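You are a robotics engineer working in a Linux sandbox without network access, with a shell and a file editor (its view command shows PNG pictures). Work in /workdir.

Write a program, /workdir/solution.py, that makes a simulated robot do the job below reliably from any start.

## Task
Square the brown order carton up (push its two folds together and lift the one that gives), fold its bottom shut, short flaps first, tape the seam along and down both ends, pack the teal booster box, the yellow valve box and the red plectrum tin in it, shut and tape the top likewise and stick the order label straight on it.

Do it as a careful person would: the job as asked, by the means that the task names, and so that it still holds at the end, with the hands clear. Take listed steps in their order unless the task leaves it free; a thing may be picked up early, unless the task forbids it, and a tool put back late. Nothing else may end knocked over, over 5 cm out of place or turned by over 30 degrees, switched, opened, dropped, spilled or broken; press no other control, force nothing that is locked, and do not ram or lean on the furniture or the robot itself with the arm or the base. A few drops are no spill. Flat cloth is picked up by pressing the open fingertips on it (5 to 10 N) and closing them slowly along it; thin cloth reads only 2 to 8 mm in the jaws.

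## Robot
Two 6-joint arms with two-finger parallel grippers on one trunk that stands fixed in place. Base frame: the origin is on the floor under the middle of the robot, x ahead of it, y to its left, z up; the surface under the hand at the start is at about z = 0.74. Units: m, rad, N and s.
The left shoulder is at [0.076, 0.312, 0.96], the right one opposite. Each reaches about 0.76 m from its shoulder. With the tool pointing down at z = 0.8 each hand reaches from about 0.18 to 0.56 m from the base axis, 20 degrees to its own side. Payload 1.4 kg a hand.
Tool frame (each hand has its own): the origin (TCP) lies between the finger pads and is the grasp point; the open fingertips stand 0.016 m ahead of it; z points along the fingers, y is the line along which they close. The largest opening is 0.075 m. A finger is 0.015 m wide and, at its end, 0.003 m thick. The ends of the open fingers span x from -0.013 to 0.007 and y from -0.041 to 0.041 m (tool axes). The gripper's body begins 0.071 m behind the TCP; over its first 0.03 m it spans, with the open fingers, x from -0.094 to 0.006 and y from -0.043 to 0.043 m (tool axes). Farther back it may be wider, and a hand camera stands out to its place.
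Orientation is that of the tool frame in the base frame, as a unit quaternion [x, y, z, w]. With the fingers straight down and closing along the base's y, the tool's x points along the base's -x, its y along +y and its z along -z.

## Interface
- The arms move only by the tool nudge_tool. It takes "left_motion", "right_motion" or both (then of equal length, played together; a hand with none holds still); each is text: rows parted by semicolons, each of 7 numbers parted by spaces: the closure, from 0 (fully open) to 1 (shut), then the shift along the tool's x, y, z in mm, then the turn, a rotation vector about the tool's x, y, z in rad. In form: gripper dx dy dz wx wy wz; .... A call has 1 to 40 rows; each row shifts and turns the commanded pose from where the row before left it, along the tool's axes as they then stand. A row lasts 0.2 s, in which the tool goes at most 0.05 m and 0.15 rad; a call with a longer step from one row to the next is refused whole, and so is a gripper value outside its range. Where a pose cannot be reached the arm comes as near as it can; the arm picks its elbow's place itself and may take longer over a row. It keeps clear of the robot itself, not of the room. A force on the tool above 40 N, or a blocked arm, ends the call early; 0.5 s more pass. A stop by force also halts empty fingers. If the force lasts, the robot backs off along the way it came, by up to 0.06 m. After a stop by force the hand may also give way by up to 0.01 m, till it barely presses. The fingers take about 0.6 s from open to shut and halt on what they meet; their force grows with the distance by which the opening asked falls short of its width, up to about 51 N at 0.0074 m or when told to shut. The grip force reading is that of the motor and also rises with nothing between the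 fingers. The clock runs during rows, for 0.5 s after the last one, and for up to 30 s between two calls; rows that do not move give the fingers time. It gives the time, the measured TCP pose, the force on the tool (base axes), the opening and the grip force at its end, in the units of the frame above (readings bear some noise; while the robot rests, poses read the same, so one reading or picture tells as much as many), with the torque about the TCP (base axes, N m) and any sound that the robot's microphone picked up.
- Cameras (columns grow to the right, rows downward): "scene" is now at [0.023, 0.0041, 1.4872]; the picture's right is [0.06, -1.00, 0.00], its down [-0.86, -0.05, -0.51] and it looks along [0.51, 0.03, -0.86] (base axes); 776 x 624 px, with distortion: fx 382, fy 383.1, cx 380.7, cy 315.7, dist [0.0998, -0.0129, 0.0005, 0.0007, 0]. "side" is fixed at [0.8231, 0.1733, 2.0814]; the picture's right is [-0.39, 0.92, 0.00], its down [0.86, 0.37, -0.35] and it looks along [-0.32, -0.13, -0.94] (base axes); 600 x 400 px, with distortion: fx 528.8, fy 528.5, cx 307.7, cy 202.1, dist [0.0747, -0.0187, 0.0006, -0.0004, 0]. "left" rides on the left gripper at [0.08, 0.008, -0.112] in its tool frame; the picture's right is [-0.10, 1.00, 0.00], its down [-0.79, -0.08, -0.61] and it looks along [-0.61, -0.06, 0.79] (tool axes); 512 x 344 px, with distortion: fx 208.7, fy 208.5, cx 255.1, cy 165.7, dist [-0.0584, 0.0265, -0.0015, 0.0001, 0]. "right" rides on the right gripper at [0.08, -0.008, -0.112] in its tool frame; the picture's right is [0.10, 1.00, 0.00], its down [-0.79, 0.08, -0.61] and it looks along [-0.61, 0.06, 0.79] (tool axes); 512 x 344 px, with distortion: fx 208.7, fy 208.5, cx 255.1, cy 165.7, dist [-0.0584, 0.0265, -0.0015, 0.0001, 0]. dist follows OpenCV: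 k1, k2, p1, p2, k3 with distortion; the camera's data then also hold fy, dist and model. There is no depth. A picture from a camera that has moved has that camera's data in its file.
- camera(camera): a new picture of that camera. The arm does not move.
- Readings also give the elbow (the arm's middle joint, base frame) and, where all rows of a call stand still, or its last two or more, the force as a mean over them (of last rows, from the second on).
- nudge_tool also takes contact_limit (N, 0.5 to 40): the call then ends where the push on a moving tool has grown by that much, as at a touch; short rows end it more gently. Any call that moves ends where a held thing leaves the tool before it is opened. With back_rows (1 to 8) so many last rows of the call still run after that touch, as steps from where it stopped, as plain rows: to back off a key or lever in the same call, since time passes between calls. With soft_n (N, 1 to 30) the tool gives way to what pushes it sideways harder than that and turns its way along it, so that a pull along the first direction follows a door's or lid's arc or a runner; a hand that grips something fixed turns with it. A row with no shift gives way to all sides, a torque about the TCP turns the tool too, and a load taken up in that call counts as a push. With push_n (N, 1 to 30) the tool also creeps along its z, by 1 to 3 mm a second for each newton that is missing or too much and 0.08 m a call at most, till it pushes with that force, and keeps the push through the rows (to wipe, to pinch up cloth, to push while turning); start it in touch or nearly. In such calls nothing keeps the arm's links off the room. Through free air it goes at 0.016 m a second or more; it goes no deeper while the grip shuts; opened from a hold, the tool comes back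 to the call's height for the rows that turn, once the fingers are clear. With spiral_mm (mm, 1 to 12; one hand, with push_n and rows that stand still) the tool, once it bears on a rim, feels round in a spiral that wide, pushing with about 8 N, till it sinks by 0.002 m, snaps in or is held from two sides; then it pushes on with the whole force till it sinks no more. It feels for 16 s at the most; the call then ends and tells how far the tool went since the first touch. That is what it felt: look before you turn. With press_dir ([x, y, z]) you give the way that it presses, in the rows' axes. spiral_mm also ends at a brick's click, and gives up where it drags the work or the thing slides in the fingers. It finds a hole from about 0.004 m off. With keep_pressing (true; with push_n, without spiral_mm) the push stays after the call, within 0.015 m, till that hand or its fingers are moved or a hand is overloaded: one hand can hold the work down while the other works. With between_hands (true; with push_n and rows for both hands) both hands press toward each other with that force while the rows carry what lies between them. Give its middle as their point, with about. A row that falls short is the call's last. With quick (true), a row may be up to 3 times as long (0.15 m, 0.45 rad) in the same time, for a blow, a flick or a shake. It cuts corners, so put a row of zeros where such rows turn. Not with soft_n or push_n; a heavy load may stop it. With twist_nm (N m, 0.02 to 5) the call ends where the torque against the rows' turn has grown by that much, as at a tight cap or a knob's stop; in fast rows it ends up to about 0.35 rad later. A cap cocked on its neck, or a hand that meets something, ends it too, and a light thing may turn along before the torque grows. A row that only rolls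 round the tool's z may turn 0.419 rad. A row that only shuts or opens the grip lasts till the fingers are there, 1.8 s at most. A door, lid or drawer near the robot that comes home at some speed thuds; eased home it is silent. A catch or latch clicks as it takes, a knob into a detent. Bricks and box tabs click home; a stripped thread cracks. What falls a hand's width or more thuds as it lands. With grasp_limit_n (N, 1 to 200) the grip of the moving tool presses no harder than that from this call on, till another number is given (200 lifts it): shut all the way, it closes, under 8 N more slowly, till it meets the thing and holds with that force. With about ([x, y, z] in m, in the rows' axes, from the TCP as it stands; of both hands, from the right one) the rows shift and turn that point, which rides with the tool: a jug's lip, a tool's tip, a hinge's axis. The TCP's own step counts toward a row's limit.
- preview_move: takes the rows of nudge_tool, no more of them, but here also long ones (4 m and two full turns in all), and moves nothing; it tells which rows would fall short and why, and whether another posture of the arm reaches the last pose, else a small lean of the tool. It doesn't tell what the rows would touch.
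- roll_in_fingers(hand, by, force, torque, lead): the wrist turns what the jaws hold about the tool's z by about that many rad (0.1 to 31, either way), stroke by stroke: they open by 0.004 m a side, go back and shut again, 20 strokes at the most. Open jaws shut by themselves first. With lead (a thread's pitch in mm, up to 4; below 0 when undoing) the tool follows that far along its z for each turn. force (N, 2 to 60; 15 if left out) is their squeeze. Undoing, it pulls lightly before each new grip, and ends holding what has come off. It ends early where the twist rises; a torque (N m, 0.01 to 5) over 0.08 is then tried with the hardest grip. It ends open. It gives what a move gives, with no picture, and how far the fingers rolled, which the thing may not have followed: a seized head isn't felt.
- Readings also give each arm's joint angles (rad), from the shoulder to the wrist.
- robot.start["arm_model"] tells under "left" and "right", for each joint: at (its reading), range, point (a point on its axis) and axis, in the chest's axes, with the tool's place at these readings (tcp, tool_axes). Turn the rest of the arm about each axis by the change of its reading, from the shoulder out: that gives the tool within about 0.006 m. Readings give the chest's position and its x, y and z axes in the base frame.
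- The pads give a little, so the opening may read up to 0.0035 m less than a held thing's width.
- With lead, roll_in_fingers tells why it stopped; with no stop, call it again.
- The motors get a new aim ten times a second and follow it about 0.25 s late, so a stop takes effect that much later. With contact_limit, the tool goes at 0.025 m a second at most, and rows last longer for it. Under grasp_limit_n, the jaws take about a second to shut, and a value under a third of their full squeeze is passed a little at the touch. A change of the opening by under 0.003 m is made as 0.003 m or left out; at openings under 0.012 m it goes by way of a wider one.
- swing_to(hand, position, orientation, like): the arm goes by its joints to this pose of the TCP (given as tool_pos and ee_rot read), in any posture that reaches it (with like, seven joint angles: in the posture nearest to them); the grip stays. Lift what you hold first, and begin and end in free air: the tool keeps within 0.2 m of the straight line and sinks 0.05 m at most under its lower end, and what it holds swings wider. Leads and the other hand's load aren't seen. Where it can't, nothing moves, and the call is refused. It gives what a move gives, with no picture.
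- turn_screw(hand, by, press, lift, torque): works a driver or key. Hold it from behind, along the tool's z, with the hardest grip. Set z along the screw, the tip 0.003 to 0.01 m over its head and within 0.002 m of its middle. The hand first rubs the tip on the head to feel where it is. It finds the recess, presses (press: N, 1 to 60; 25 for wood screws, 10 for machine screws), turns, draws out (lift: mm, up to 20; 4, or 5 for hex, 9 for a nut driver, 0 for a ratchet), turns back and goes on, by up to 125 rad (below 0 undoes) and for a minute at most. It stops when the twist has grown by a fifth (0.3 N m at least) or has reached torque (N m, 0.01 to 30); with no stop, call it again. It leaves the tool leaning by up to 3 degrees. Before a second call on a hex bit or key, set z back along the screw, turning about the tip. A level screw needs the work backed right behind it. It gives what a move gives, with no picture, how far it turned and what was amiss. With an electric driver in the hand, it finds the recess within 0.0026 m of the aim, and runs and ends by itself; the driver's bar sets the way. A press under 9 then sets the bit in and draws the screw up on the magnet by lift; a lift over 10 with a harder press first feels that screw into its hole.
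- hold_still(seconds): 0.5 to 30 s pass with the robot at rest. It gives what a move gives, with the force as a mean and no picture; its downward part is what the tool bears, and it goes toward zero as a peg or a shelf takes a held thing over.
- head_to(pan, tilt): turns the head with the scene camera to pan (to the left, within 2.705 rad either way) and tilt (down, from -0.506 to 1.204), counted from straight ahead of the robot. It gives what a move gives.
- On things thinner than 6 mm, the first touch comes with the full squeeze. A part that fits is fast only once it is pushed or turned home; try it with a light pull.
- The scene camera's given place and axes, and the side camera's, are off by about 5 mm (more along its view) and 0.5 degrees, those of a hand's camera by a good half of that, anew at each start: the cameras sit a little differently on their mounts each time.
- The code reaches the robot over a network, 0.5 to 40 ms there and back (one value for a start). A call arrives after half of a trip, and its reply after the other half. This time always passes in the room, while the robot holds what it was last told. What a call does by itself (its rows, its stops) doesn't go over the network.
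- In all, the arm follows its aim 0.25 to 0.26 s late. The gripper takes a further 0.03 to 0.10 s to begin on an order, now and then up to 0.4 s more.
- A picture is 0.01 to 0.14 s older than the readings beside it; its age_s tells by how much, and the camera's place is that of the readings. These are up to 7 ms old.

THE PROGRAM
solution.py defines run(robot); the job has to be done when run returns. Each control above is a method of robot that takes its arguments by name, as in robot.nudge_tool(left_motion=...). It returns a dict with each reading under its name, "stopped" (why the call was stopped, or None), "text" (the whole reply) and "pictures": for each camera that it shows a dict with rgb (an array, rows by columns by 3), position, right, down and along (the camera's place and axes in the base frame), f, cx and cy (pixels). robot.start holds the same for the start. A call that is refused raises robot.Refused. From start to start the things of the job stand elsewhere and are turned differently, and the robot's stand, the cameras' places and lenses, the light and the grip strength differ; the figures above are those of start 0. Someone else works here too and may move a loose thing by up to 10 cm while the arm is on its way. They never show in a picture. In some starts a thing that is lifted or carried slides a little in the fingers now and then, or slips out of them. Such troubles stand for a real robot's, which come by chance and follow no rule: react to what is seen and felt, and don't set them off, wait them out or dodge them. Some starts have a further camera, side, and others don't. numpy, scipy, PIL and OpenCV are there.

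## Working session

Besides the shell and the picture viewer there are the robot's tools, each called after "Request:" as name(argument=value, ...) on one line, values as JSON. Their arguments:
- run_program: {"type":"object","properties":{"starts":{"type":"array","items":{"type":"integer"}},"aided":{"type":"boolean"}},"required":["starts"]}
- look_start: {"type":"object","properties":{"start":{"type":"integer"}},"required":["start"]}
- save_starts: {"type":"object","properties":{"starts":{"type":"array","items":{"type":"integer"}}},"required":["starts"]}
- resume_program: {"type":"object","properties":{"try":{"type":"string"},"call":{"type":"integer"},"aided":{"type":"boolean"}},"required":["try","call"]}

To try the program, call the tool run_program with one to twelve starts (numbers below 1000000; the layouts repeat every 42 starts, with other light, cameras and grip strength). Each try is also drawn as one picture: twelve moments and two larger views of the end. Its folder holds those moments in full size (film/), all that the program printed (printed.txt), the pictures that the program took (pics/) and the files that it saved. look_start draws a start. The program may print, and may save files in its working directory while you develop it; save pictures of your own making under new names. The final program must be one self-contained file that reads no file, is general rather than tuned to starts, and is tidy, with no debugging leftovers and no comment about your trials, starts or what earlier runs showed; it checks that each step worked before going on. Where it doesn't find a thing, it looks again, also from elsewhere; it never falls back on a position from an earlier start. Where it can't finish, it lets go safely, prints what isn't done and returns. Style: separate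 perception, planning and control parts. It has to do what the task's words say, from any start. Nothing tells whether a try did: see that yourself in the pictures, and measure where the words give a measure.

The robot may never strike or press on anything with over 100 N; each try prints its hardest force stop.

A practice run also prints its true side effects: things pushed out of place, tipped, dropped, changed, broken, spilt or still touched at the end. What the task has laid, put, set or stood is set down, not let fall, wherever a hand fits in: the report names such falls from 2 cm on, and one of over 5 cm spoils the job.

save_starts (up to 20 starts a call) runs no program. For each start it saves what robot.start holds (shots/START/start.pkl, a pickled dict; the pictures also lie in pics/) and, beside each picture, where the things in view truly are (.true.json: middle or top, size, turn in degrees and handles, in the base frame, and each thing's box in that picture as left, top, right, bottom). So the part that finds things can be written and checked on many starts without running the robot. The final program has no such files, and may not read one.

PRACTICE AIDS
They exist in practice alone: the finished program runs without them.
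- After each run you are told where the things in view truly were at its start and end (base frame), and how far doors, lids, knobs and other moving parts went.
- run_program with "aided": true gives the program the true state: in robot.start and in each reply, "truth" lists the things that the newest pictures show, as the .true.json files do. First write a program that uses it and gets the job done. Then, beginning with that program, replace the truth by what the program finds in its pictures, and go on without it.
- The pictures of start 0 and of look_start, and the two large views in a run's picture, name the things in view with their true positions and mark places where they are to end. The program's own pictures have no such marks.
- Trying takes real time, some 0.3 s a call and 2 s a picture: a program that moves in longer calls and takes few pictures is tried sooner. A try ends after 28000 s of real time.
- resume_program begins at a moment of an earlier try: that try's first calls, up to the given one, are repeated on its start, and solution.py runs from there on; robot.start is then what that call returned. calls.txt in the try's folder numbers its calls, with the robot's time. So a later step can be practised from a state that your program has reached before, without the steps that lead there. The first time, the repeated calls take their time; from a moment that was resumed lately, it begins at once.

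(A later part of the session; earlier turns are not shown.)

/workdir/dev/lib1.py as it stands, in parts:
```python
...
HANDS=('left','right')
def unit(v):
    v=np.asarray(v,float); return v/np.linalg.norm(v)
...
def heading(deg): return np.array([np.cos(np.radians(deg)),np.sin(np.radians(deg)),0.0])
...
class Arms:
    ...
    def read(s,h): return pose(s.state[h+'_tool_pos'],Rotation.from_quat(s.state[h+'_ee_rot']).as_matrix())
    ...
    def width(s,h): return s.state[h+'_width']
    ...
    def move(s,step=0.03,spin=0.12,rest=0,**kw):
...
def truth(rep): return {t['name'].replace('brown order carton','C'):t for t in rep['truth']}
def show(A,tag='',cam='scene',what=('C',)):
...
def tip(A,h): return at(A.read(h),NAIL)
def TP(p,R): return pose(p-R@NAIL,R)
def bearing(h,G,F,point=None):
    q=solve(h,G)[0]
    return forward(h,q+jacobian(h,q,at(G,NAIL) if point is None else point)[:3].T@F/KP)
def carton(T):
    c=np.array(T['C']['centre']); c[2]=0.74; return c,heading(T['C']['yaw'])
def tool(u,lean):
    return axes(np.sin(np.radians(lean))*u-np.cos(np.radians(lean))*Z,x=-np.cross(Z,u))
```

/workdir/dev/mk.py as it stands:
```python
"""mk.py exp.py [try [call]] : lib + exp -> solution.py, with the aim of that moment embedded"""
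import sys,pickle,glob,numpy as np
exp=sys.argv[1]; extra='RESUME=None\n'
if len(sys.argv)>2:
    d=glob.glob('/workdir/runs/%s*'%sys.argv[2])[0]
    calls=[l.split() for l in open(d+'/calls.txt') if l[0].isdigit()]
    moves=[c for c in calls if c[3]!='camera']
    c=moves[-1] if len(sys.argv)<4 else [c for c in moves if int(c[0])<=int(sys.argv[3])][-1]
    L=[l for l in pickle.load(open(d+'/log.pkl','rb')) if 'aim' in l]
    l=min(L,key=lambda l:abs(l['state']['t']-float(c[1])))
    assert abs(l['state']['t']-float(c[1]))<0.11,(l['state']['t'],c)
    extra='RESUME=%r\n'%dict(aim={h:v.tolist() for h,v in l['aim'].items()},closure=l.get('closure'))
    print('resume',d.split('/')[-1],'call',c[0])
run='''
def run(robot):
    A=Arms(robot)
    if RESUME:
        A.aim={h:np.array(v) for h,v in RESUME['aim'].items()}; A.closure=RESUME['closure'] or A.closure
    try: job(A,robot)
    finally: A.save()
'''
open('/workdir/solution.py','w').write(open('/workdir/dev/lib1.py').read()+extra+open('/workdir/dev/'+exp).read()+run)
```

Request:
resume_program(try="019_start8", call=5, aided=true)

```text
start 8: the program ran to its end; ended at 33 s after 33 calls; force stops 0; side effects: none; picture: runs/021_start8/film.png
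truly, at the start (base frame, m): brown order carton middle [0.465, 0.09, 0.742], turned -90.0 degrees; teal booster box middle [0.403, 0.35, 0.765], turned -90.0 degrees; brown order carton inside top [0.42, 0.09, 0.818], turned -90.0 degrees; yellow valve box middle [0.486, 0.35, 0.764], turned -90.0 degrees; red plectrum tin middle [0.568, 0.35, 0.755], turned -90.0 degrees; order label middle [0.669, -0.15, 0.815], turned -90.0 degrees; brown order carton back bottom flap middle [0.376, -0.06, 0.751], turned to 0.0 degrees (shut 90.0, open 0.0); brown order carton front bottom flap middle [0.376, 0.09, 0.742], turned to 0.0 degrees (shut 90.0, open 0.0); brown order carton left bottom flap middle [0.38, 0.125, 0.748], turned to 0.0 degrees (shut 90.0, open 0.0); brown order carton back wall middle [0.465, -0.06, 0.751], turned to 178.0 degrees (shut 90.0, open 0.0); order tray middle [0.485, 0.35, 0.746], turned -90.0 degrees; brown order carton left wall middle [0.465, 0.125, 0.748], turned to 2.0 degrees (shut 90.0, open 0.0); brown order carton back top flap middle [0.554, -0.06, 0.751], turned to 0.0 degrees (shut 90.0, open 0.0); brown order carton left top flap middle [0.55, 0.125, 0.748], turned to 0.0 degrees (shut 90.0, open 0.0); brown order carton front top flap middle [0.554, 0.09, 0.742], turned to 0.0 degrees (shut 90.0, open 0.0); red tape gun middle [0.496, -0.3, 0.769], turned 0.0 degrees
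truly, at the end (base frame, m): brown order carton middle [0.453, 0.058, 0.742], turned -86.0 degrees; teal booster box middle [0.403, 0.35, 0.765], turned -90.0 degrees; brown order carton inside top [0.408, 0.055, 0.818], turned -86.0 degrees; yellow valve box middle [0.486, 0.35, 0.764], turned -90.0 degrees; red plectrum tin middle [0.568, 0.35, 0.755], turned -90.0 degrees; order label middle [0.669, -0.15, 0.815], turned -90.0 degrees; brown order carton back wall middle [0.463, -0.091, 0.751], turned to 178.0 degrees (shut 90.0, open 0.0); brown order carton left wall middle [0.45, 0.093, 0.748], turned to 2.0 degrees (shut 90.0, open 0.0); brown order carton back bottom flap middle [0.374, -0.097, 0.751], turned to 0.0 degrees (shut 90.0, open 0.0); brown order carton back top flap middle [0.552, -0.085, 0.751], turned to 0.0 degrees (shut 90.0, open 0.0); brown order carton left top flap middle [0.535, 0.099, 0.748], turned to 0.0 degrees (shut 90.0, open 0.0); brown order carton left bottom flap middle [0.366, 0.088, 0.748], turned to 0.0 degrees (shut 90.0, open 0.0); brown order carton front top flap middle [0.541, 0.065, 0.742], turned to 0.0 degrees (shut 90.0, open 0.0); brown order carton front bottom flap middle [0.364, 0.052, 0.742], turned to 0.0 degrees (shut 90.0, open 0.0); red tape gun middle [0.495, -0.301, 0.769], turned 0.0 degrees; order tray middle [0.485, 0.35, 0.746], turned -90.0 degrees
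truly, parts that move: brown order carton back bottom flap turns from 90 (shut) to 0 (open) degrees: 0 at the start, 0 to 0 on the way, 0 at the end; brown order carton front bottom flap turns from 90 (shut) to 0 (open) degrees: 0 at the start, 0 to 0 on the way, 0 at the end; brown order carton left bottom flap turns from 90 (shut) to 0 (open) degrees: 0 at the start, 0 to 0 on the way, 0 at the end; brown order carton back wall turns from 90 (shut) to 0 (open) degrees: 178 at the start, 178 to 178 on the way, 178 at the end; brown order carton left wall turns from 90 (shut) to 0 (open) degrees: 2 at the start, 2 to 2 on the way, 2 at the end; brown order carton back top flap turns from 90 (shut) to 0 (open) degrees: 0 at the start, 0 to 0 on the way, 0 at the end; brown order carton left top flap turns from 90 (shut) to 0 (open) degrees: 0 at the start, 0 to 0 on the way, 0 at the end; brown order carton front top flap turns from 90 (shut) to 0 (open) degrees: 0 at the start, 0 to 0 on the way, 0 at the end
0.01 4 t 12.1 C [0.464, 0.093, 0.742] -90.0 0  FL [6.1, 7.0, 3.6] FR [-0.3, -0.9, 2.0]
    tips [0.462 0.208 0.739] [ 0.468 -0.147  0.755] lean [29, -33]
0.01 9 t 13.5 C [0.463, 0.063, 0.744] -89.0 1  FL [2.3, 1.4, 1.0] FR [0.9, -1.2, 0.0]
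    tips [0.461 0.171 0.745] [ 0.463 -0.126  0.764] lean [33, -37]
0.01 14 t 14.9 C [0.462, 0.048, 0.742] -88.0 0  FL [3.1, 0.2, 1.0] FR [5.8, -0.2, -3.8]
    tips [0.456 0.147 0.753] [ 0.455 -0.105  0.775] lean [38, -41]
0.007 4 t 21.1 C [0.459, 0.069, 0.746] -88.0 2  FL [0.8, 0.4, 0.2] FR [-1.8, -1.5, 4.0]
    tips [0.463 0.19  0.739] [ 0.47  -0.149  0.75 ] lean [30, -33]
0.007 9 t 22.5 C [0.46, 0.063, 0.743] -88.0 1  FL [3.1, 1.6, 0.3] FR [0.7, -0.4, 1.6]
    tips [0.461 0.172 0.743] [ 0.464 -0.125  0.758] lean [33, -37]
0.007 14 t 23.8 C [0.458, 0.046, 0.742] -87.0 0  FL [2.6, 1.4, -0.2] FR [3.7, -0.4, -2.5]
    tips [0.456 0.149 0.753] [ 0.456 -0.105  0.769] lean [38, -41]
0.004 4 t 30.1 C [0.455, 0.073, 0.746] -86.0 2  FL [1.8, 2.6, 1.1] FR [-3.3, -2.9, 6.9]
    tips [0.463 0.189 0.739] [ 0.471 -0.152  0.749] lean [30, -33]
0.004 9 t 31.5 C [0.452, 0.061, 0.746] -86.0 2  FL [-1.1, 1.3, 0.4] FR [-2.3, -0.3, 1.9]
    tips [0.46  0.171 0.743] [ 0.465 -0.126  0.754] lean [33, -37]
0.004 14 t 33.0 C [0.453, 0.058, 0.742] -86.0 0  FL [2.8, 0.6, 0.2] FR [2.1, -0.9, -1.5]
    tips [0.456 0.147 0.753] [ 0.458 -0.104  0.765] lean [38, -41]
```

```bash
cd /workdir; cat > dev/e9.py <<'E'
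def job(A,robot):
    def state(tag):
        T=show(A,tag); print('    tips',tip(A,'left'),tip(A,'right'),'w',A.width('right'),'lean',[round(np.degrees(np.arcsin(A.read(h)[:3,2]@u))) for h in HANDS]); return T
    c,u=np.array([0.465,0.09,0.74]),heading(-90)
    P=lambda a,z: c+a*u+z*Z
    RL,RR=tool(u,28),tool(u,-30)
    for w in (0.012,0.008,0.016):
        A.closure['right']=1-w/0.075; lift=w/2*0.5; out=w/2*0.87
        A.move(step=0.015,left=TP(P(-0.118,-0.006),RL),right=TP(P(0.28,0.03),RR)); A.move(right=TP(P(0.275,lift-0.008),RR),step=0.01)
        for F,up in ((4,-0.006),(9,0.004),(14,0.025)):
            A.move(step=0.008,left=bearing('left',TP(P(-0.112,-0.002),RL),F*u-3*Z),right=bearing('right',TP(P(0.252+out,lift+up),RR),-F*u))
            T=state('%s %s'%(w,F))
            if T['C left wall']['now']>10: return
            if (tip(A,'right')-tip(A,'left'))@u<0.35: return
        A.move(step=0.015,left=TP(P(-0.118,-0.006),RL),right=TP(P(0.27,0.0),RR))
        c,u=carton(truth(robot.camera(camera='scene')))
E
python3 dev/mk.py e9.py 019 5
```

```text
resume 019_start8 call 5
```

Request:
resume_program(try="019_start8", call=5, aided=true)

```text
start 8: the program ran to its end; ended at 33 s after 30 calls; force stops 0; side effects: none; picture: runs/022_start8/film.png
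truly, at the start (base frame, m): brown order carton middle [0.465, 0.09, 0.742], turned -90.0 degrees; teal booster box middle [0.403, 0.35, 0.765], turned -90.0 degrees; brown order carton inside top [0.42, 0.09, 0.818], turned -90.0 degrees; yellow valve box middle [0.486, 0.35, 0.764], turned -90.0 degrees; red plectrum tin middle [0.568, 0.35, 0.755], turned -90.0 degrees; order label middle [0.669, -0.15, 0.815], turned -90.0 degrees; brown order carton back bottom flap middle [0.376, -0.06, 0.751], turned to 0.0 degrees (shut 90.0, open 0.0); brown order carton front bottom flap middle [0.376, 0.09, 0.742], turned to 0.0 degrees (shut 90.0, open 0.0); brown order carton left bottom flap middle [0.38, 0.125, 0.748], turned to 0.0 degrees (shut 90.0, open 0.0); brown order carton back wall middle [0.465, -0.06, 0.751], turned to 178.0 degrees (shut 90.0, open 0.0); order tray middle [0.485, 0.35, 0.746], turned -90.0 degrees; brown order carton left wall middle [0.465, 0.125, 0.748], turned to 2.0 degrees (shut 90.0, open 0.0); brown order carton back top flap middle [0.554, -0.06, 0.751], turned to 0.0 degrees (shut 90.0, open 0.0); brown order carton left top flap middle [0.55, 0.125, 0.748], turned to 0.0 degrees (shut 90.0, open 0.0); brown order carton front top flap middle [0.554, 0.09, 0.742], turned to 0.0 degrees (shut 90.0, open 0.0); red tape gun middle [0.496, -0.3, 0.769], turned 0.0 degrees
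truly, at the end (base frame, m): brown order carton middle [0.469, 0.086, 0.742], turned -90.0 degrees; teal booster box middle [0.403, 0.35, 0.765], turned -90.0 degrees; brown order carton inside top [0.424, 0.086, 0.818], turned -90.0 degrees; yellow valve box middle [0.486, 0.35, 0.764], turned -90.0 degrees; red plectrum tin middle [0.568, 0.35, 0.755], turned -90.0 degrees; order label middle [0.669, -0.15, 0.815], turned -90.0 degrees; brown order carton left wall middle [0.469, 0.121, 0.748], turned to 2.0 degrees (shut 90.0, open 0.0); brown order carton right wall middle [0.468, -0.1, 0.744], turned to 2.0 degrees (shut 90.0, open 0.0); brown order carton left bottom flap middle [0.384, 0.121, 0.748], turned to 0.0 degrees (shut 90.0, open 0.0); brown order carton right top flap middle [0.553, -0.1, 0.744], turned to 0.0 degrees (shut 90.0, open 0.0); brown order carton back wall middle [0.468, -0.064, 0.751], turned to 178.0 degrees (shut 90.0, open 0.0); brown order carton left top flap middle [0.554, 0.121, 0.748], turned to 0.0 degrees (shut 90.0, open 0.0); brown order carton right bottom flap middle [0.383, -0.099, 0.744], turned to -0.0 degrees (shut 90.0, open 0.0); red tape gun middle [0.495, -0.315, 0.769], turned -1.0 degrees; brown order carton front bottom flap middle [0.38, 0.086, 0.742], turned to 0.1 degrees (shut 90.0, open 0.0); order tray middle [0.485, 0.35, 0.746], turned -90.0 degrees
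truly, parts that move: brown order carton back bottom flap turns from 90 (shut) to 0 (open) degrees: 0 at the start, 0 to 0 on the way, 0 at the end; brown order carton front bottom flap turns from 90 (shut) to 0 (open) degrees: 0 at the start, 0 to 0.1 on the way, 0.1 at the end; brown order carton left bottom flap turns from 90 (shut) to 0 (open) degrees: 0 at the start, 0 to 0 on the way, 0 at the end; brown order carton back wall turns from 90 (shut) to 0 (open) degrees: 178 at the start, 178 to 178 on the way, 178 at the end; brown order carton left wall turns from 90 (shut) to 0 (open) degrees: 2 at the start, 2 to 2 on the way, 2 at the end; brown order carton back top flap turns from 90 (shut) to 0 (open) degrees: 0 at the start, 0 to 0 on the way, 0 at the end; brown order carton left top flap turns from 90 (shut) to 0 (open) degrees: 0 at the start, 0 to 0 on the way, 0 at the end; brown order carton front top flap turns from 90 (shut) to 0 (open) degrees: 0 at the start, 0 to 0.1 on the way, 0.1 at the end
0.012 4 t 10.4 C [0.466, 0.1, 0.742] -90.0 0  FL [3.4, 8.0, 4.1] FR [-3.3, -2.3, 1.9]
    tips [0.462 0.208 0.739] [ 0.468 -0.163  0.747] w 0.0118 lean [29, -31]
0.012 9 t 11.7 C [0.466, 0.1, 0.742] -90.0 0  FL [4.9, 13.1, 3.5] FR [1.7, -7.3, -0.5]
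    tips [0.462 0.207 0.739] [ 0.468 -0.161  0.749] w 0.0115 lean [29, -31]
0.012 14 t 13.3 C [0.468, 0.094, 0.743] -90.0 1  FL [2.9, 13.8, 2.6] FR [4.1, -11.7, -3.4]
    tips [0.464 0.199 0.739] [ 0.459 -0.153  0.76 ] w 0.0129 lean [29, -33]
0.008 4 t 19.1 C [0.469, 0.092, 0.742] -89.0 0  FL [-1.9, 4.1, 3.1] FR [-1.3, -7.8, 4.4]
    tips [0.465 0.2   0.738] [ 0.475 -0.169  0.744] w 0.0077 lean [29, -31]
0.008 9 t 20.5 C [0.469, 0.092, 0.742] -89.0 0  FL [0.8, 8.1, 3.2] FR [-1.3, -10.4, -0.9]
    tips [0.465 0.199 0.739] [ 0.475 -0.167  0.745] w 0.0073 lean [29, -31]
0.008 14 t 22.1 C [0.468, 0.092, 0.745] -90.0 2  FL [-3.5, 13.7, 2.6] FR [3.3, -15.2, -3.2]
    tips [0.464 0.197 0.739] [ 0.472 -0.165  0.756] w 0.007 lean [30, -31]
0.016 4 t 28.0 C [0.469, 0.092, 0.742] -89.0 0  FL [-2.5, 4.8, 2.6] FR [2.2, -3.9, 2.5]
    tips [0.465 0.2   0.738] [ 0.479 -0.171  0.747] w 0.0158 lean [29, -31]
0.016 9 t 29.4 C [0.47, 0.087, 0.742] -89.0 0  FL [-1.8, 7.2, 2.4] FR [5.1, -7.0, -0.5]
    tips [0.465 0.194 0.739] [ 0.477 -0.16   0.751] w 0.0164 lean [29, -33]
0.016 14 t 31.0 C [0.469, 0.086, 0.745] -90.0 1  FL [0.7, 11.4, 2.0] FR [7.2, -10.4, -2.5]
    tips [0.466 0.192 0.739] [ 0.472 -0.159  0.761] w 0.0167 lean [30, -33]
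```

```bash
cd /workdir; cat > dev/e9.py <<'E'
def job(A,robot):
    def state(tag):
        T=show(A,tag); print('    tips',tip(A,'left'),tip(A,'right'),'w',A.width('right'),'lean',[round(np.degrees(np.arcsin(A.read(h)[:3,2]@u))) for h in HANDS]); return T
    c,u=np.array([0.465,0.09,0.74]),heading(-90)
    P=lambda a,z: c+a*u+z*Z
    for ll,lr,w in ((0,0,0),(20,-3,0),(12,28,0.012)):
        RL,RR=tool(u,ll),tool(u,-lr)
        A.closure['right']=1-w/0.075; lift=w/2*0.5; out=w/2*0.87
        A.move(step=0.015,left=TP(P(-0.12,0.02),RL),right=TP(P(0.272+out,0.03),RR)); A.move(left=TP(P(-0.12,-0.008),RL),right=TP(P(0.272+out,lift-0.008),RR),step=0.01)
        for F,up in ((4,-0.006),(10,0.01),(14,0.04),(20,0.04),(27,0.04)):
            d=unit(0.37*u+up*Z)
            A.move(step=0.008,left=bearing('left',TP(P(-0.11,-0.002),RL),F*u-4*Z),right=bearing('right',TP(P(0.252+out,lift+up),RR),-F*d))
            if F<12: continue
            T=state('%s %s'%(w,F))
            if T['C left wall']['now']>10: return
            if (tip(A,'right')-tip(A,'left'))@u<0.335: return
        A.move(step=0.015,left=TP(P(-0.118,-0.006),RL),right=TP(P(0.265+out,0.0),RR))
        c,u=carton(truth(robot.camera(camera='scene')))
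E
python3 dev/mk.py e9.py 019 5
```

```text
resume 019_start8 call 5
```

Request:
resume_program(try="019_start8", call=5, aided=true)

```text
start 8: the program ran to its end; ended at 43 s after 34 calls; force stops 0; side effects: mo carton is still touched; mo carton right is still touched; mo carton left is still touched; picture: runs/023_start8/film.png
truly, at the start (base frame, m): brown order carton middle [0.465, 0.09, 0.742], turned -90.0 degrees; teal booster box middle [0.403, 0.35, 0.765], turned -90.0 degrees; brown order carton inside top [0.42, 0.09, 0.818], turned -90.0 degrees; yellow valve box middle [0.486, 0.35, 0.764], turned -90.0 degrees; red plectrum tin middle [0.568, 0.35, 0.755], turned -90.0 degrees; order label middle [0.669, -0.15, 0.815], turned -90.0 degrees; brown order carton back bottom flap middle [0.376, -0.06, 0.751], turned to 0.0 degrees (shut 90.0, open 0.0); brown order carton front bottom flap middle [0.376, 0.09, 0.742], turned to 0.0 degrees (shut 90.0, open 0.0); brown order carton left bottom flap middle [0.38, 0.125, 0.748], turned to 0.0 degrees (shut 90.0, open 0.0); brown order carton back wall middle [0.465, -0.06, 0.751], turned to 178.0 degrees (shut 90.0, open 0.0); order tray middle [0.485, 0.35, 0.746], turned -90.0 degrees; brown order carton left wall middle [0.465, 0.125, 0.748], turned to 2.0 degrees (shut 90.0, open 0.0); brown order carton back top flap middle [0.554, -0.06, 0.751], turned to 0.0 degrees (shut 90.0, open 0.0); brown order carton left top flap middle [0.55, 0.125, 0.748], turned to 0.0 degrees (shut 90.0, open 0.0); brown order carton front top flap middle [0.554, 0.09, 0.742], turned to 0.0 degrees (shut 90.0, open 0.0); red tape gun middle [0.496, -0.3, 0.769], turned 0.0 degrees
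truly, at the end (base frame, m): brown order carton middle [0.466, 0.091, 0.743], turned -95.0 degrees; teal booster box middle [0.403, 0.35, 0.765], turned -90.0 degrees; brown order carton inside top [0.422, 0.094, 0.819], turned -95.0 degrees; yellow valve box middle [0.486, 0.35, 0.764], turned -90.0 degrees; red plectrum tin middle [0.568, 0.35, 0.755], turned -90.0 degrees; order label middle [0.669, -0.15, 0.815], turned -90.0 degrees; brown order carton left wall middle [0.469, 0.127, 0.761], turned to 10.8 degrees (shut 90.0, open 0.0); brown order carton right wall middle [0.451, -0.093, 0.755], turned to 10.8 degrees (shut 90.0, open 0.0); brown order carton left bottom flap middle [0.384, 0.134, 0.761], turned to 0.0 degrees (shut 90.0, open 0.0); brown order carton right top flap middle [0.536, -0.099, 0.755], turned to 0.0 degrees (shut 90.0, open 0.0); brown order carton back wall middle [0.454, -0.056, 0.773], turned to 169.2 degrees (shut 90.0, open 0.0); brown order carton left top flap middle [0.554, 0.121, 0.761], turned to 0.0 degrees (shut 90.0, open 0.0); brown order carton right bottom flap middle [0.366, -0.086, 0.755], turned to 0.0 degrees (shut 90.0, open 0.0); brown order carton back top flap middle [0.543, -0.063, 0.773], turned to 0.0 degrees (shut 90.0, open 0.0); brown order carton front bottom flap middle [0.378, 0.098, 0.743], turned to 0.0 degrees (shut 90.0, open 0.0); red tape gun middle [0.496, -0.3, 0.769], turned 0.0 degrees
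truly, parts that move: brown order carton back bottom flap turns from 90 (shut) to 0 (open) degrees: 0 at the start, 0 to 0 on the way, 0 at the end; brown order carton front bottom flap turns from 90 (shut) to 0 (open) degrees: 0 at the start, 0 to 0 on the way, 0 at the end; brown order carton left bottom flap turns from 90 (shut) to 0 (open) degrees: 0 at the start, 0 to 0 on the way, 0 at the end; brown order carton back wall turns from 90 (shut) to 0 (open) degrees: 178 at the start, 169.2 to 178 on the way, 169.2 at the end; brown order carton left wall turns from 90 (shut) to 0 (open) degrees: 2 at the start, 2 to 10.8 on the way, 10.8 at the end; brown order carton back top flap turns from 90 (shut) to 0 (open) degrees: 0 at the start, 0 to 0 on the way, 0 at the end; brown order carton left top flap turns from 90 (shut) to 0 (open) degrees: 0 at the start, 0 to 0 on the way, 0 at the end; brown order carton front top flap turns from 90 (shut) to 0 (open) degrees: 0 at the start, 0 to 0.1 on the way, 0.1 at the end
0 14 t 14.2 C [0.464, 0.091, 0.747] -91.0 3  FL [-3.5, 15.4, 3.4] FR [-0.2, -14.0, -3.5]
    tips [0.467 0.198 0.74 ] [ 0.463 -0.162  0.761] w 0.0 lean [1, 0]
0 20 t 15.9 C [0.464, 0.091, 0.748] -91.0 3  FL [-8.0, 22.2, 4.0] FR [-1.8, -20.6, -1.7]
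    tips [0.467 0.195 0.74 ] [ 0.463 -0.16   0.763] w 0.0 lean [2, -1]
0 27 t 17.6 C [0.464, 0.091, 0.748] -91.0 3  FL [-5.0, 27.9, 5.4] FR [0.2, -25.4, -1.1]
    tips [0.467 0.193 0.741] [ 0.464 -0.157  0.763] w 0.0 lean [2, -1]
0 14 t 28.1 C [0.464, 0.095, 0.746] -91.0 2  FL [0.6, 14.4, 4.2] FR [0.8, -12.8, -2.5]
    tips [0.467 0.2   0.739] [ 0.464 -0.158  0.76 ] w 0.0 lean [20, 2]
0 20 t 29.6 C [0.463, 0.095, 0.747] -91.0 3  FL [-1.9, 20.7, 4.0] FR [6.8, -17.1, -2.3]
    tips [0.467 0.198 0.74 ] [ 0.464 -0.156  0.763] w 0.0 lean [21, 1]
  ! stopped in row 5 (right hand): the arm was blocked (hand on something outside); the commanded pose is now the measured one
0 27 t 31.7 C [0.463, 0.095, 0.745] -91.0 2 lw=6 FL [0.8, 1.4, 1.0] FR [-0.2, -2.3, 0.0]
    tips [0.468 0.204 0.739] [ 0.464 -0.162  0.764] w 0.0 lean [20, 3]
0.012 14 t 40.2 C [0.465, 0.091, 0.748] -95.0 2  FL [0.1, 15.5, 3.7] FR [0.0, -12.8, -3.4]
    tips [0.465 0.198 0.739] [ 0.456 -0.155  0.768] w 0.013 lean [14, -30]
0.012 20 t 41.6 C [0.465, 0.091, 0.748] -95.0 2  FL [0.0, 20.1, 2.7] FR [0.9, -19.1, -3.5]
    tips [0.465 0.196 0.74 ] [ 0.454 -0.152  0.77 ] w 0.0133 lean [14, -30]
0.012 27 t 43.4 C [0.466, 0.091, 0.743] -95.0 0 lw=11 FL [4.0, 26.2, 2.9] FR [4.1, -24.3, -1.1]
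    tips [0.465 0.193 0.74 ] [ 0.458 -0.148  0.775] w 0.0137 lean [14, -31]
```

```bash
cd /workdir; ls; ls dev; cat dev/lib1.py
```

```text
dev
pics
runs
shots
solution.py
start0
tmp
e1.py
e2.py
e3.py
e4.py
e5.py
e6.py
e7.py
e8.py
e9.py
kin.py
lib0.py
lib1.py
mk.py
mont.py
s1.py
s2.py
stiff.py
stiff2.py
import pickle
import numpy as np, cv2
from scipy.spatial.transform import Rotation
np.set_printoptions(precision=3, suppress=True, linewidth=200)
X,Y,Z=np.eye(3)
HANDS=('left','right')
def unit(v):
    v=np.asarray(v,float); return v/np.linalg.norm(v)
def turn(axis,deg): return Rotation.from_rotvec(unit(axis)*np.radians(deg)).as_matrix()
def heading(deg): return np.array([np.cos(np.radians(deg)),np.sin(np.radians(deg)),0.0])
def axes(z,x=None,y=None):
    z=unit(z)
    if x is None: x=np.cross(y,z)
    x=unit(np.asarray(x,float)-z*(np.asarray(x,float)@z))
    return np.column_stack([x,np.cross(z,x),z])
def pose(p,R=np.eye(3)):
    T=np.eye(4); T[:3,:3]=R; T[:3,3]=p; return T
def inv(T): return pose(-T[:3,:3].T@T[:3,3],T[:3,:3].T)
def at(T,p): return np.asarray(p,float)@T[:3,:3].T+T[:3,3]
def shifted(T,d): return pose(T[:3,3]+d,T[:3,:3])
def rotvec(R): return Rotation.from_matrix(R).as_rotvec()
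def blend(A,B,f):
    return pose(A[:3,3]+f*(B[:3,3]-A[:3,3]),A[:3,:3]@Rotation.from_rotvec(f*rotvec(A[:3,:3].T@B[:3,:3])).as_matrix())
DOWN=axes(-Z,x=-X)
TIP=0.016
def tip_pose(p,R): return pose(np.asarray(p)-TIP*R[:,2],R)
LOW=np.array([-2.583,-1.536,0.035,-1.536,0.035,-2.059]); HIGH=np.array([3.019,2.059,3.054,1.536,3.107,2.059])
def side(h): return 1 if h=='right' else -1
def solve(h,T):
    s=side(h); p=T[:3,3]; x,z=T[:3,0],T[:3,2]
    rel=p-0.1663*z-0.044*x-np.array([0.06,-0.3*s,0.9601]); az=np.arctan2(rel[1],rel[0])
    e=np.array([np.cos(az),np.sin(az),0]); n=np.array([-e[1],e[0],0])
    yaw=np.arcsin(np.clip(z@n,-1,1)); pitch=np.arctan2(-z[2],z@e)
    d=e*np.cos(pitch)-Z*np.sin(pitch); x0=np.cross(n,d); roll=np.arctan2(x@np.cross(z,x0),x@x0)
    r=np.hypot(rel[0],rel[1])-0.02-0.074*np.cos(pitch); up=rel[2]+0.074*np.sin(pitch)
    a,b=0.264,0.25224; D=np.hypot(r,up); Dc=np.clip(D,0.02,a+b-1e-6)
    q2=np.arctan2(r,up)-np.arccos(np.clip((a*a+Dc*Dc-b*b)/(2*a*Dc),-1,1))
    q3=np.pi-np.arccos(np.clip((a*a+b*b-Dc*Dc)/(2*a*b),-1,1))+0.24018
    q=np.array([s*az,q2,q3,pitch-q2-q3+np.pi/2,np.pi/2-s*yaw,s*roll])
    return q,min((q-LOW).min(),(HIGH-q).min(),(a+b-D-0.005)*8)
def chain(h,q):
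    s=side(h); az=s*q[0]; e=np.array([np.cos(az),np.sin(az),0]); n=np.array([-e[1],e[0],0])
    B=np.array([0.06,-0.3*s,0.9601]); S=B+0.02*e
    dirn=lambda a: e*np.cos(a)-Z*np.sin(a)
    E=S+0.264*dirn(q[1]-np.pi/2); F=E+0.25224*dirn(q[1]+q[2]-np.pi/2-0.24018)
    d=dirn(q[1]+q[2]+q[3]-np.pi/2); W=F+0.074*d; yaw=-s*(q[4]-np.pi/2)
    z=d*np.cos(yaw)+n*np.sin(yaw); x0=np.cross(n,d); x=x0*np.cos(s*q[5])+np.cross(z,x0)*np.sin(s*q[5])
    T=pose(W+0.1663*z+0.044*x,np.column_stack([x,np.cross(z,x),z]))
    return T,np.array([B,S,E,F,W,W]),np.array([s*Z,n,n,n,s*x0,s*z])
def forward(h,q): return chain(h,q)[0]
def jacobian(h,q,point=None):
    T,P,A=chain(h,q); p=T[:3,3] if point is None else point
    return np.vstack([np.cross(A,p-P).T,A.T])
class Arms:
    def __init__(s,robot):
        s.robot=robot; s.state=robot.start; s.log=[]
        s.aim={h:s.read(h) for h in HANDS}
        s.closure={h:(1.0 if s.state[h+'_grasp_force']>10 else 1-s.state[h+'_width']/0.075) for h in HANDS}
        s.closure={h:float(np.clip(v,0,1)) for h,v in s.closure.items()}
    def read(s,h): return pose(s.state[h+'_tool_pos'],Rotation.from_quat(s.state[h+'_ee_rot']).as_matrix())
    def joints(s,h): return np.delete(s.state[h+'_joint angles'],2)
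    def force(s,h): return np.array(s.state[h+'_wrist_force'])
    def width(s,h): return s.state[h+'_width']
    def note(s,tag):
        s.log.append(dict(tag=tag,closure=dict(s.closure),aim={h:s.aim[h].copy() for h in HANDS},state={k:v for k,v in s.state.items() if k not in('pictures','text')}))
    def play(s,paths,**opt):
        n=len(next(iter(paths.values())))
        for i in range(0,n,40):
            arg={}; part={h:[s.aim[h]]+list(p[i:i+40]) for h,p in paths.items()}
            for h,p in part.items():
                rows=[]
                for A,B in zip(p,p[1:]):
                    D=inv(A)@B; rows.append(' '.join('%.5f'%v for v in (s.closure[h],*(D[:3,3]*1000),*rotvec(D[:3,:3]))))
                arg[h+'_motion']=';'.join(rows)
            s.state=s.robot.nudge_tool(**arg,**opt)
            why=s.state['stopped']; extra=s.state['text'].split('t: ')[0]
            if why or extra: print('  !',(why or extra)[:230])
            for h,p in part.items(): s.aim[h]=s.read(h) if why else p[-1]
            s.note('stop' if why else 'ok')
            if why: return False
        return True
    def move(s,step=0.03,spin=0.12,rest=0,**kw):
        goals={h:kw.pop(h) for h in HANDS if h in kw}
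        goals={h:(g if isinstance(g,list) else [g]) for h,g in goals.items()}
        paths={h:[] for h in goals}; last={h:s.aim[h] for h in goals}
        for k in range(len(next(iter(goals.values())))):
            n=1
            for h in goals:
                D=inv(last[h])@goals[h][k]
                n=max(n,int(np.ceil(np.linalg.norm(D[:3,3])/step)),int(np.ceil(np.linalg.norm(rotvec(D[:3,:3]))/spin)))
            for h in goals:
                paths[h]+=[blend(last[h],goals[h][k],(i+1)/n) for i in range(n)]; last[h]=goals[h][k]
        for h in goals:
            m=min(solve(h,T)[1] for T in paths[h])
            if m<0: print('  ! out of reach',h,round(m,3),solve(h,min(paths[h],key=lambda T:solve(h,T)[1]))[0])
            paths[h]+=[paths[h][-1]]*rest
        return s.play(paths,**kw)
    def swing(s,step=0.04,**goals):
        qs={h:(solve(h,s.aim[h])[0],solve(h,g)[0]) for h,g in goals.items()}
        n=max(2,int(max(np.abs(b-a).max() for a,b in qs.values())/0.1)+1)
        return s.move(step=step,spin=0.14,**{h:[forward(h,a+(b-a)*(i+1)/n) for i in range(n-1)]+[goals[h]] for h,(a,b) in qs.items()})
    def grip(s,rest=1,**kw):
        c={h:kw.pop(h) for h in HANDS if h in kw}; s.closure.update(c)
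        return s.play({h:[s.aim[h]]*rest for h in c},**kw)
    def settle(s,tries=3,tol=0.002,**goals):
        for i in range(tries):
            new={}
            for h,G in goals.items():
                M=s.read(h); e=G[:3,3]-M[:3,3]; w=rotvec(G[:3,:3]@M[:3,:3].T)
                if np.linalg.norm(e)>tol or np.linalg.norm(w)>0.02:
                    new[h]=pose(s.aim[h][:3,3]+0.8*e,Rotation.from_rotvec(0.8*w).as_matrix()@s.aim[h][:3,:3])
            if not new: break
            s.move(**new)
    def err(s,h,G):
        M=s.read(h); return (M[:3,3]-G[:3,3])*1000,np.degrees(rotvec(M[:3,:3]@G[:3,:3].T))
    def save(s): pickle.dump(s.log,open('log.pkl','wb'))
def truth(rep): return {t['name'].replace('brown order carton','C'):t for t in rep['truth']}
def show(A,tag='',cam='scene',what=('C',)):
    r=A.robot.camera(camera=cam); T=truth(r); r=A.state
    out=[tag,'t',r['t']]
    for w in what:
        c=T.get(w,{}); out+=[w[:8],c.get('centre'),c.get('yaw'),c.get('tilt')]
    out.append(' '.join('%s%s=%.0f'%(k.split()[1][0],k.split()[2][0],v['now']) for k,v in sorted(T.items()) if k.startswith('C ') and 'now' in v and abs(v['now'])>2.5 and k!='C back wall'))
    print(*out,'FL',r['left_wrist_force'],'FR',r['right_wrist_force'])
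    A.log.append(dict(tag='truth',truth=T))
    return T
ROLLER=np.array([.2355,-.0335,0]); ROLL=np.array([.1295,.026,0])
def gun_grip(gx,psi,rev):
    s,c=np.sin(np.radians(psi)),np.cos(np.radians(psi))
    return pose([gx,0,0],axes([s,0,-c],y=[0,-1.0 if rev else 1.0,0]))
def gun_at(c,T,lam):
    l=np.radians(lam); x=-np.sin(l)*T-np.cos(l)*Z; y=-np.cos(l)*T+np.sin(l)*Z
    R=np.column_stack([x,y,np.cross(x,y)]); return pose(c-R@ROLLER,R)
KP=np.array([80,80,80,10,10,10.]); FRIC=np.array([.6,1.2,1.2,.12,.12,.12])
COM=np.array([0.11,0.01,0]); WEIGHT=4.0
def gun_torque(q,G): return jacobian('right',q,at(G,COM))[:3].T@(WEIGHT*Z)
class Gun:
    def __init__(s,A,grip): s.A=A; s.grip=grip
    def pose(s): return s.A.read('right')@inv(s.grip)
    def roller(s): return at(s.pose(),ROLLER)
    def load(s):
        q=solve('right',s.A.read('right'))[0]; G=s.pose()
        tau=KP*(solve('right',s.A.aim['right'])[0]-q)-gun_torque(q,G)
        Jt=jacobian('right',q,at(G,ROLLER))[:3].T
        F=np.linalg.lstsq(Jt/FRIC[:,None],tau/FRIC,rcond=None)[0]
        return F,tau-Jt@F
    def go(s,G,F,rest=np.zeros(6),**kw):
        q=solve('right',G@s.grip)[0]; Jt=jacobian('right',q,at(G,ROLLER))[:3].T
        dq=np.clip((gun_torque(q,G)+Jt@F+np.clip(rest,-1.5*FRIC,1.5*FRIC))/KP,-0.45,0.45)
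        return s.A.move(right=forward('right',q+dq),**kw)
NAIL=np.array([-0.003,0,TIP])
def tip(A,h): return at(A.read(h),NAIL)
def TP(p,R): return pose(p-R@NAIL,R)
def bearing(h,G,F,point=None):
    q=solve(h,G)[0]
    return forward(h,q+jacobian(h,q,at(G,NAIL) if point is None else point)[:3].T@F/KP)
def carton(T):
    c=np.array(T['C']['centre']); c[2]=0.74; return c,heading(T['C']['yaw'])
def tool(u,lean):
    return axes(np.sin(np.radians(lean))*u-np.cos(np.radians(lean))*Z,x=-np.cross(Z,u))
```

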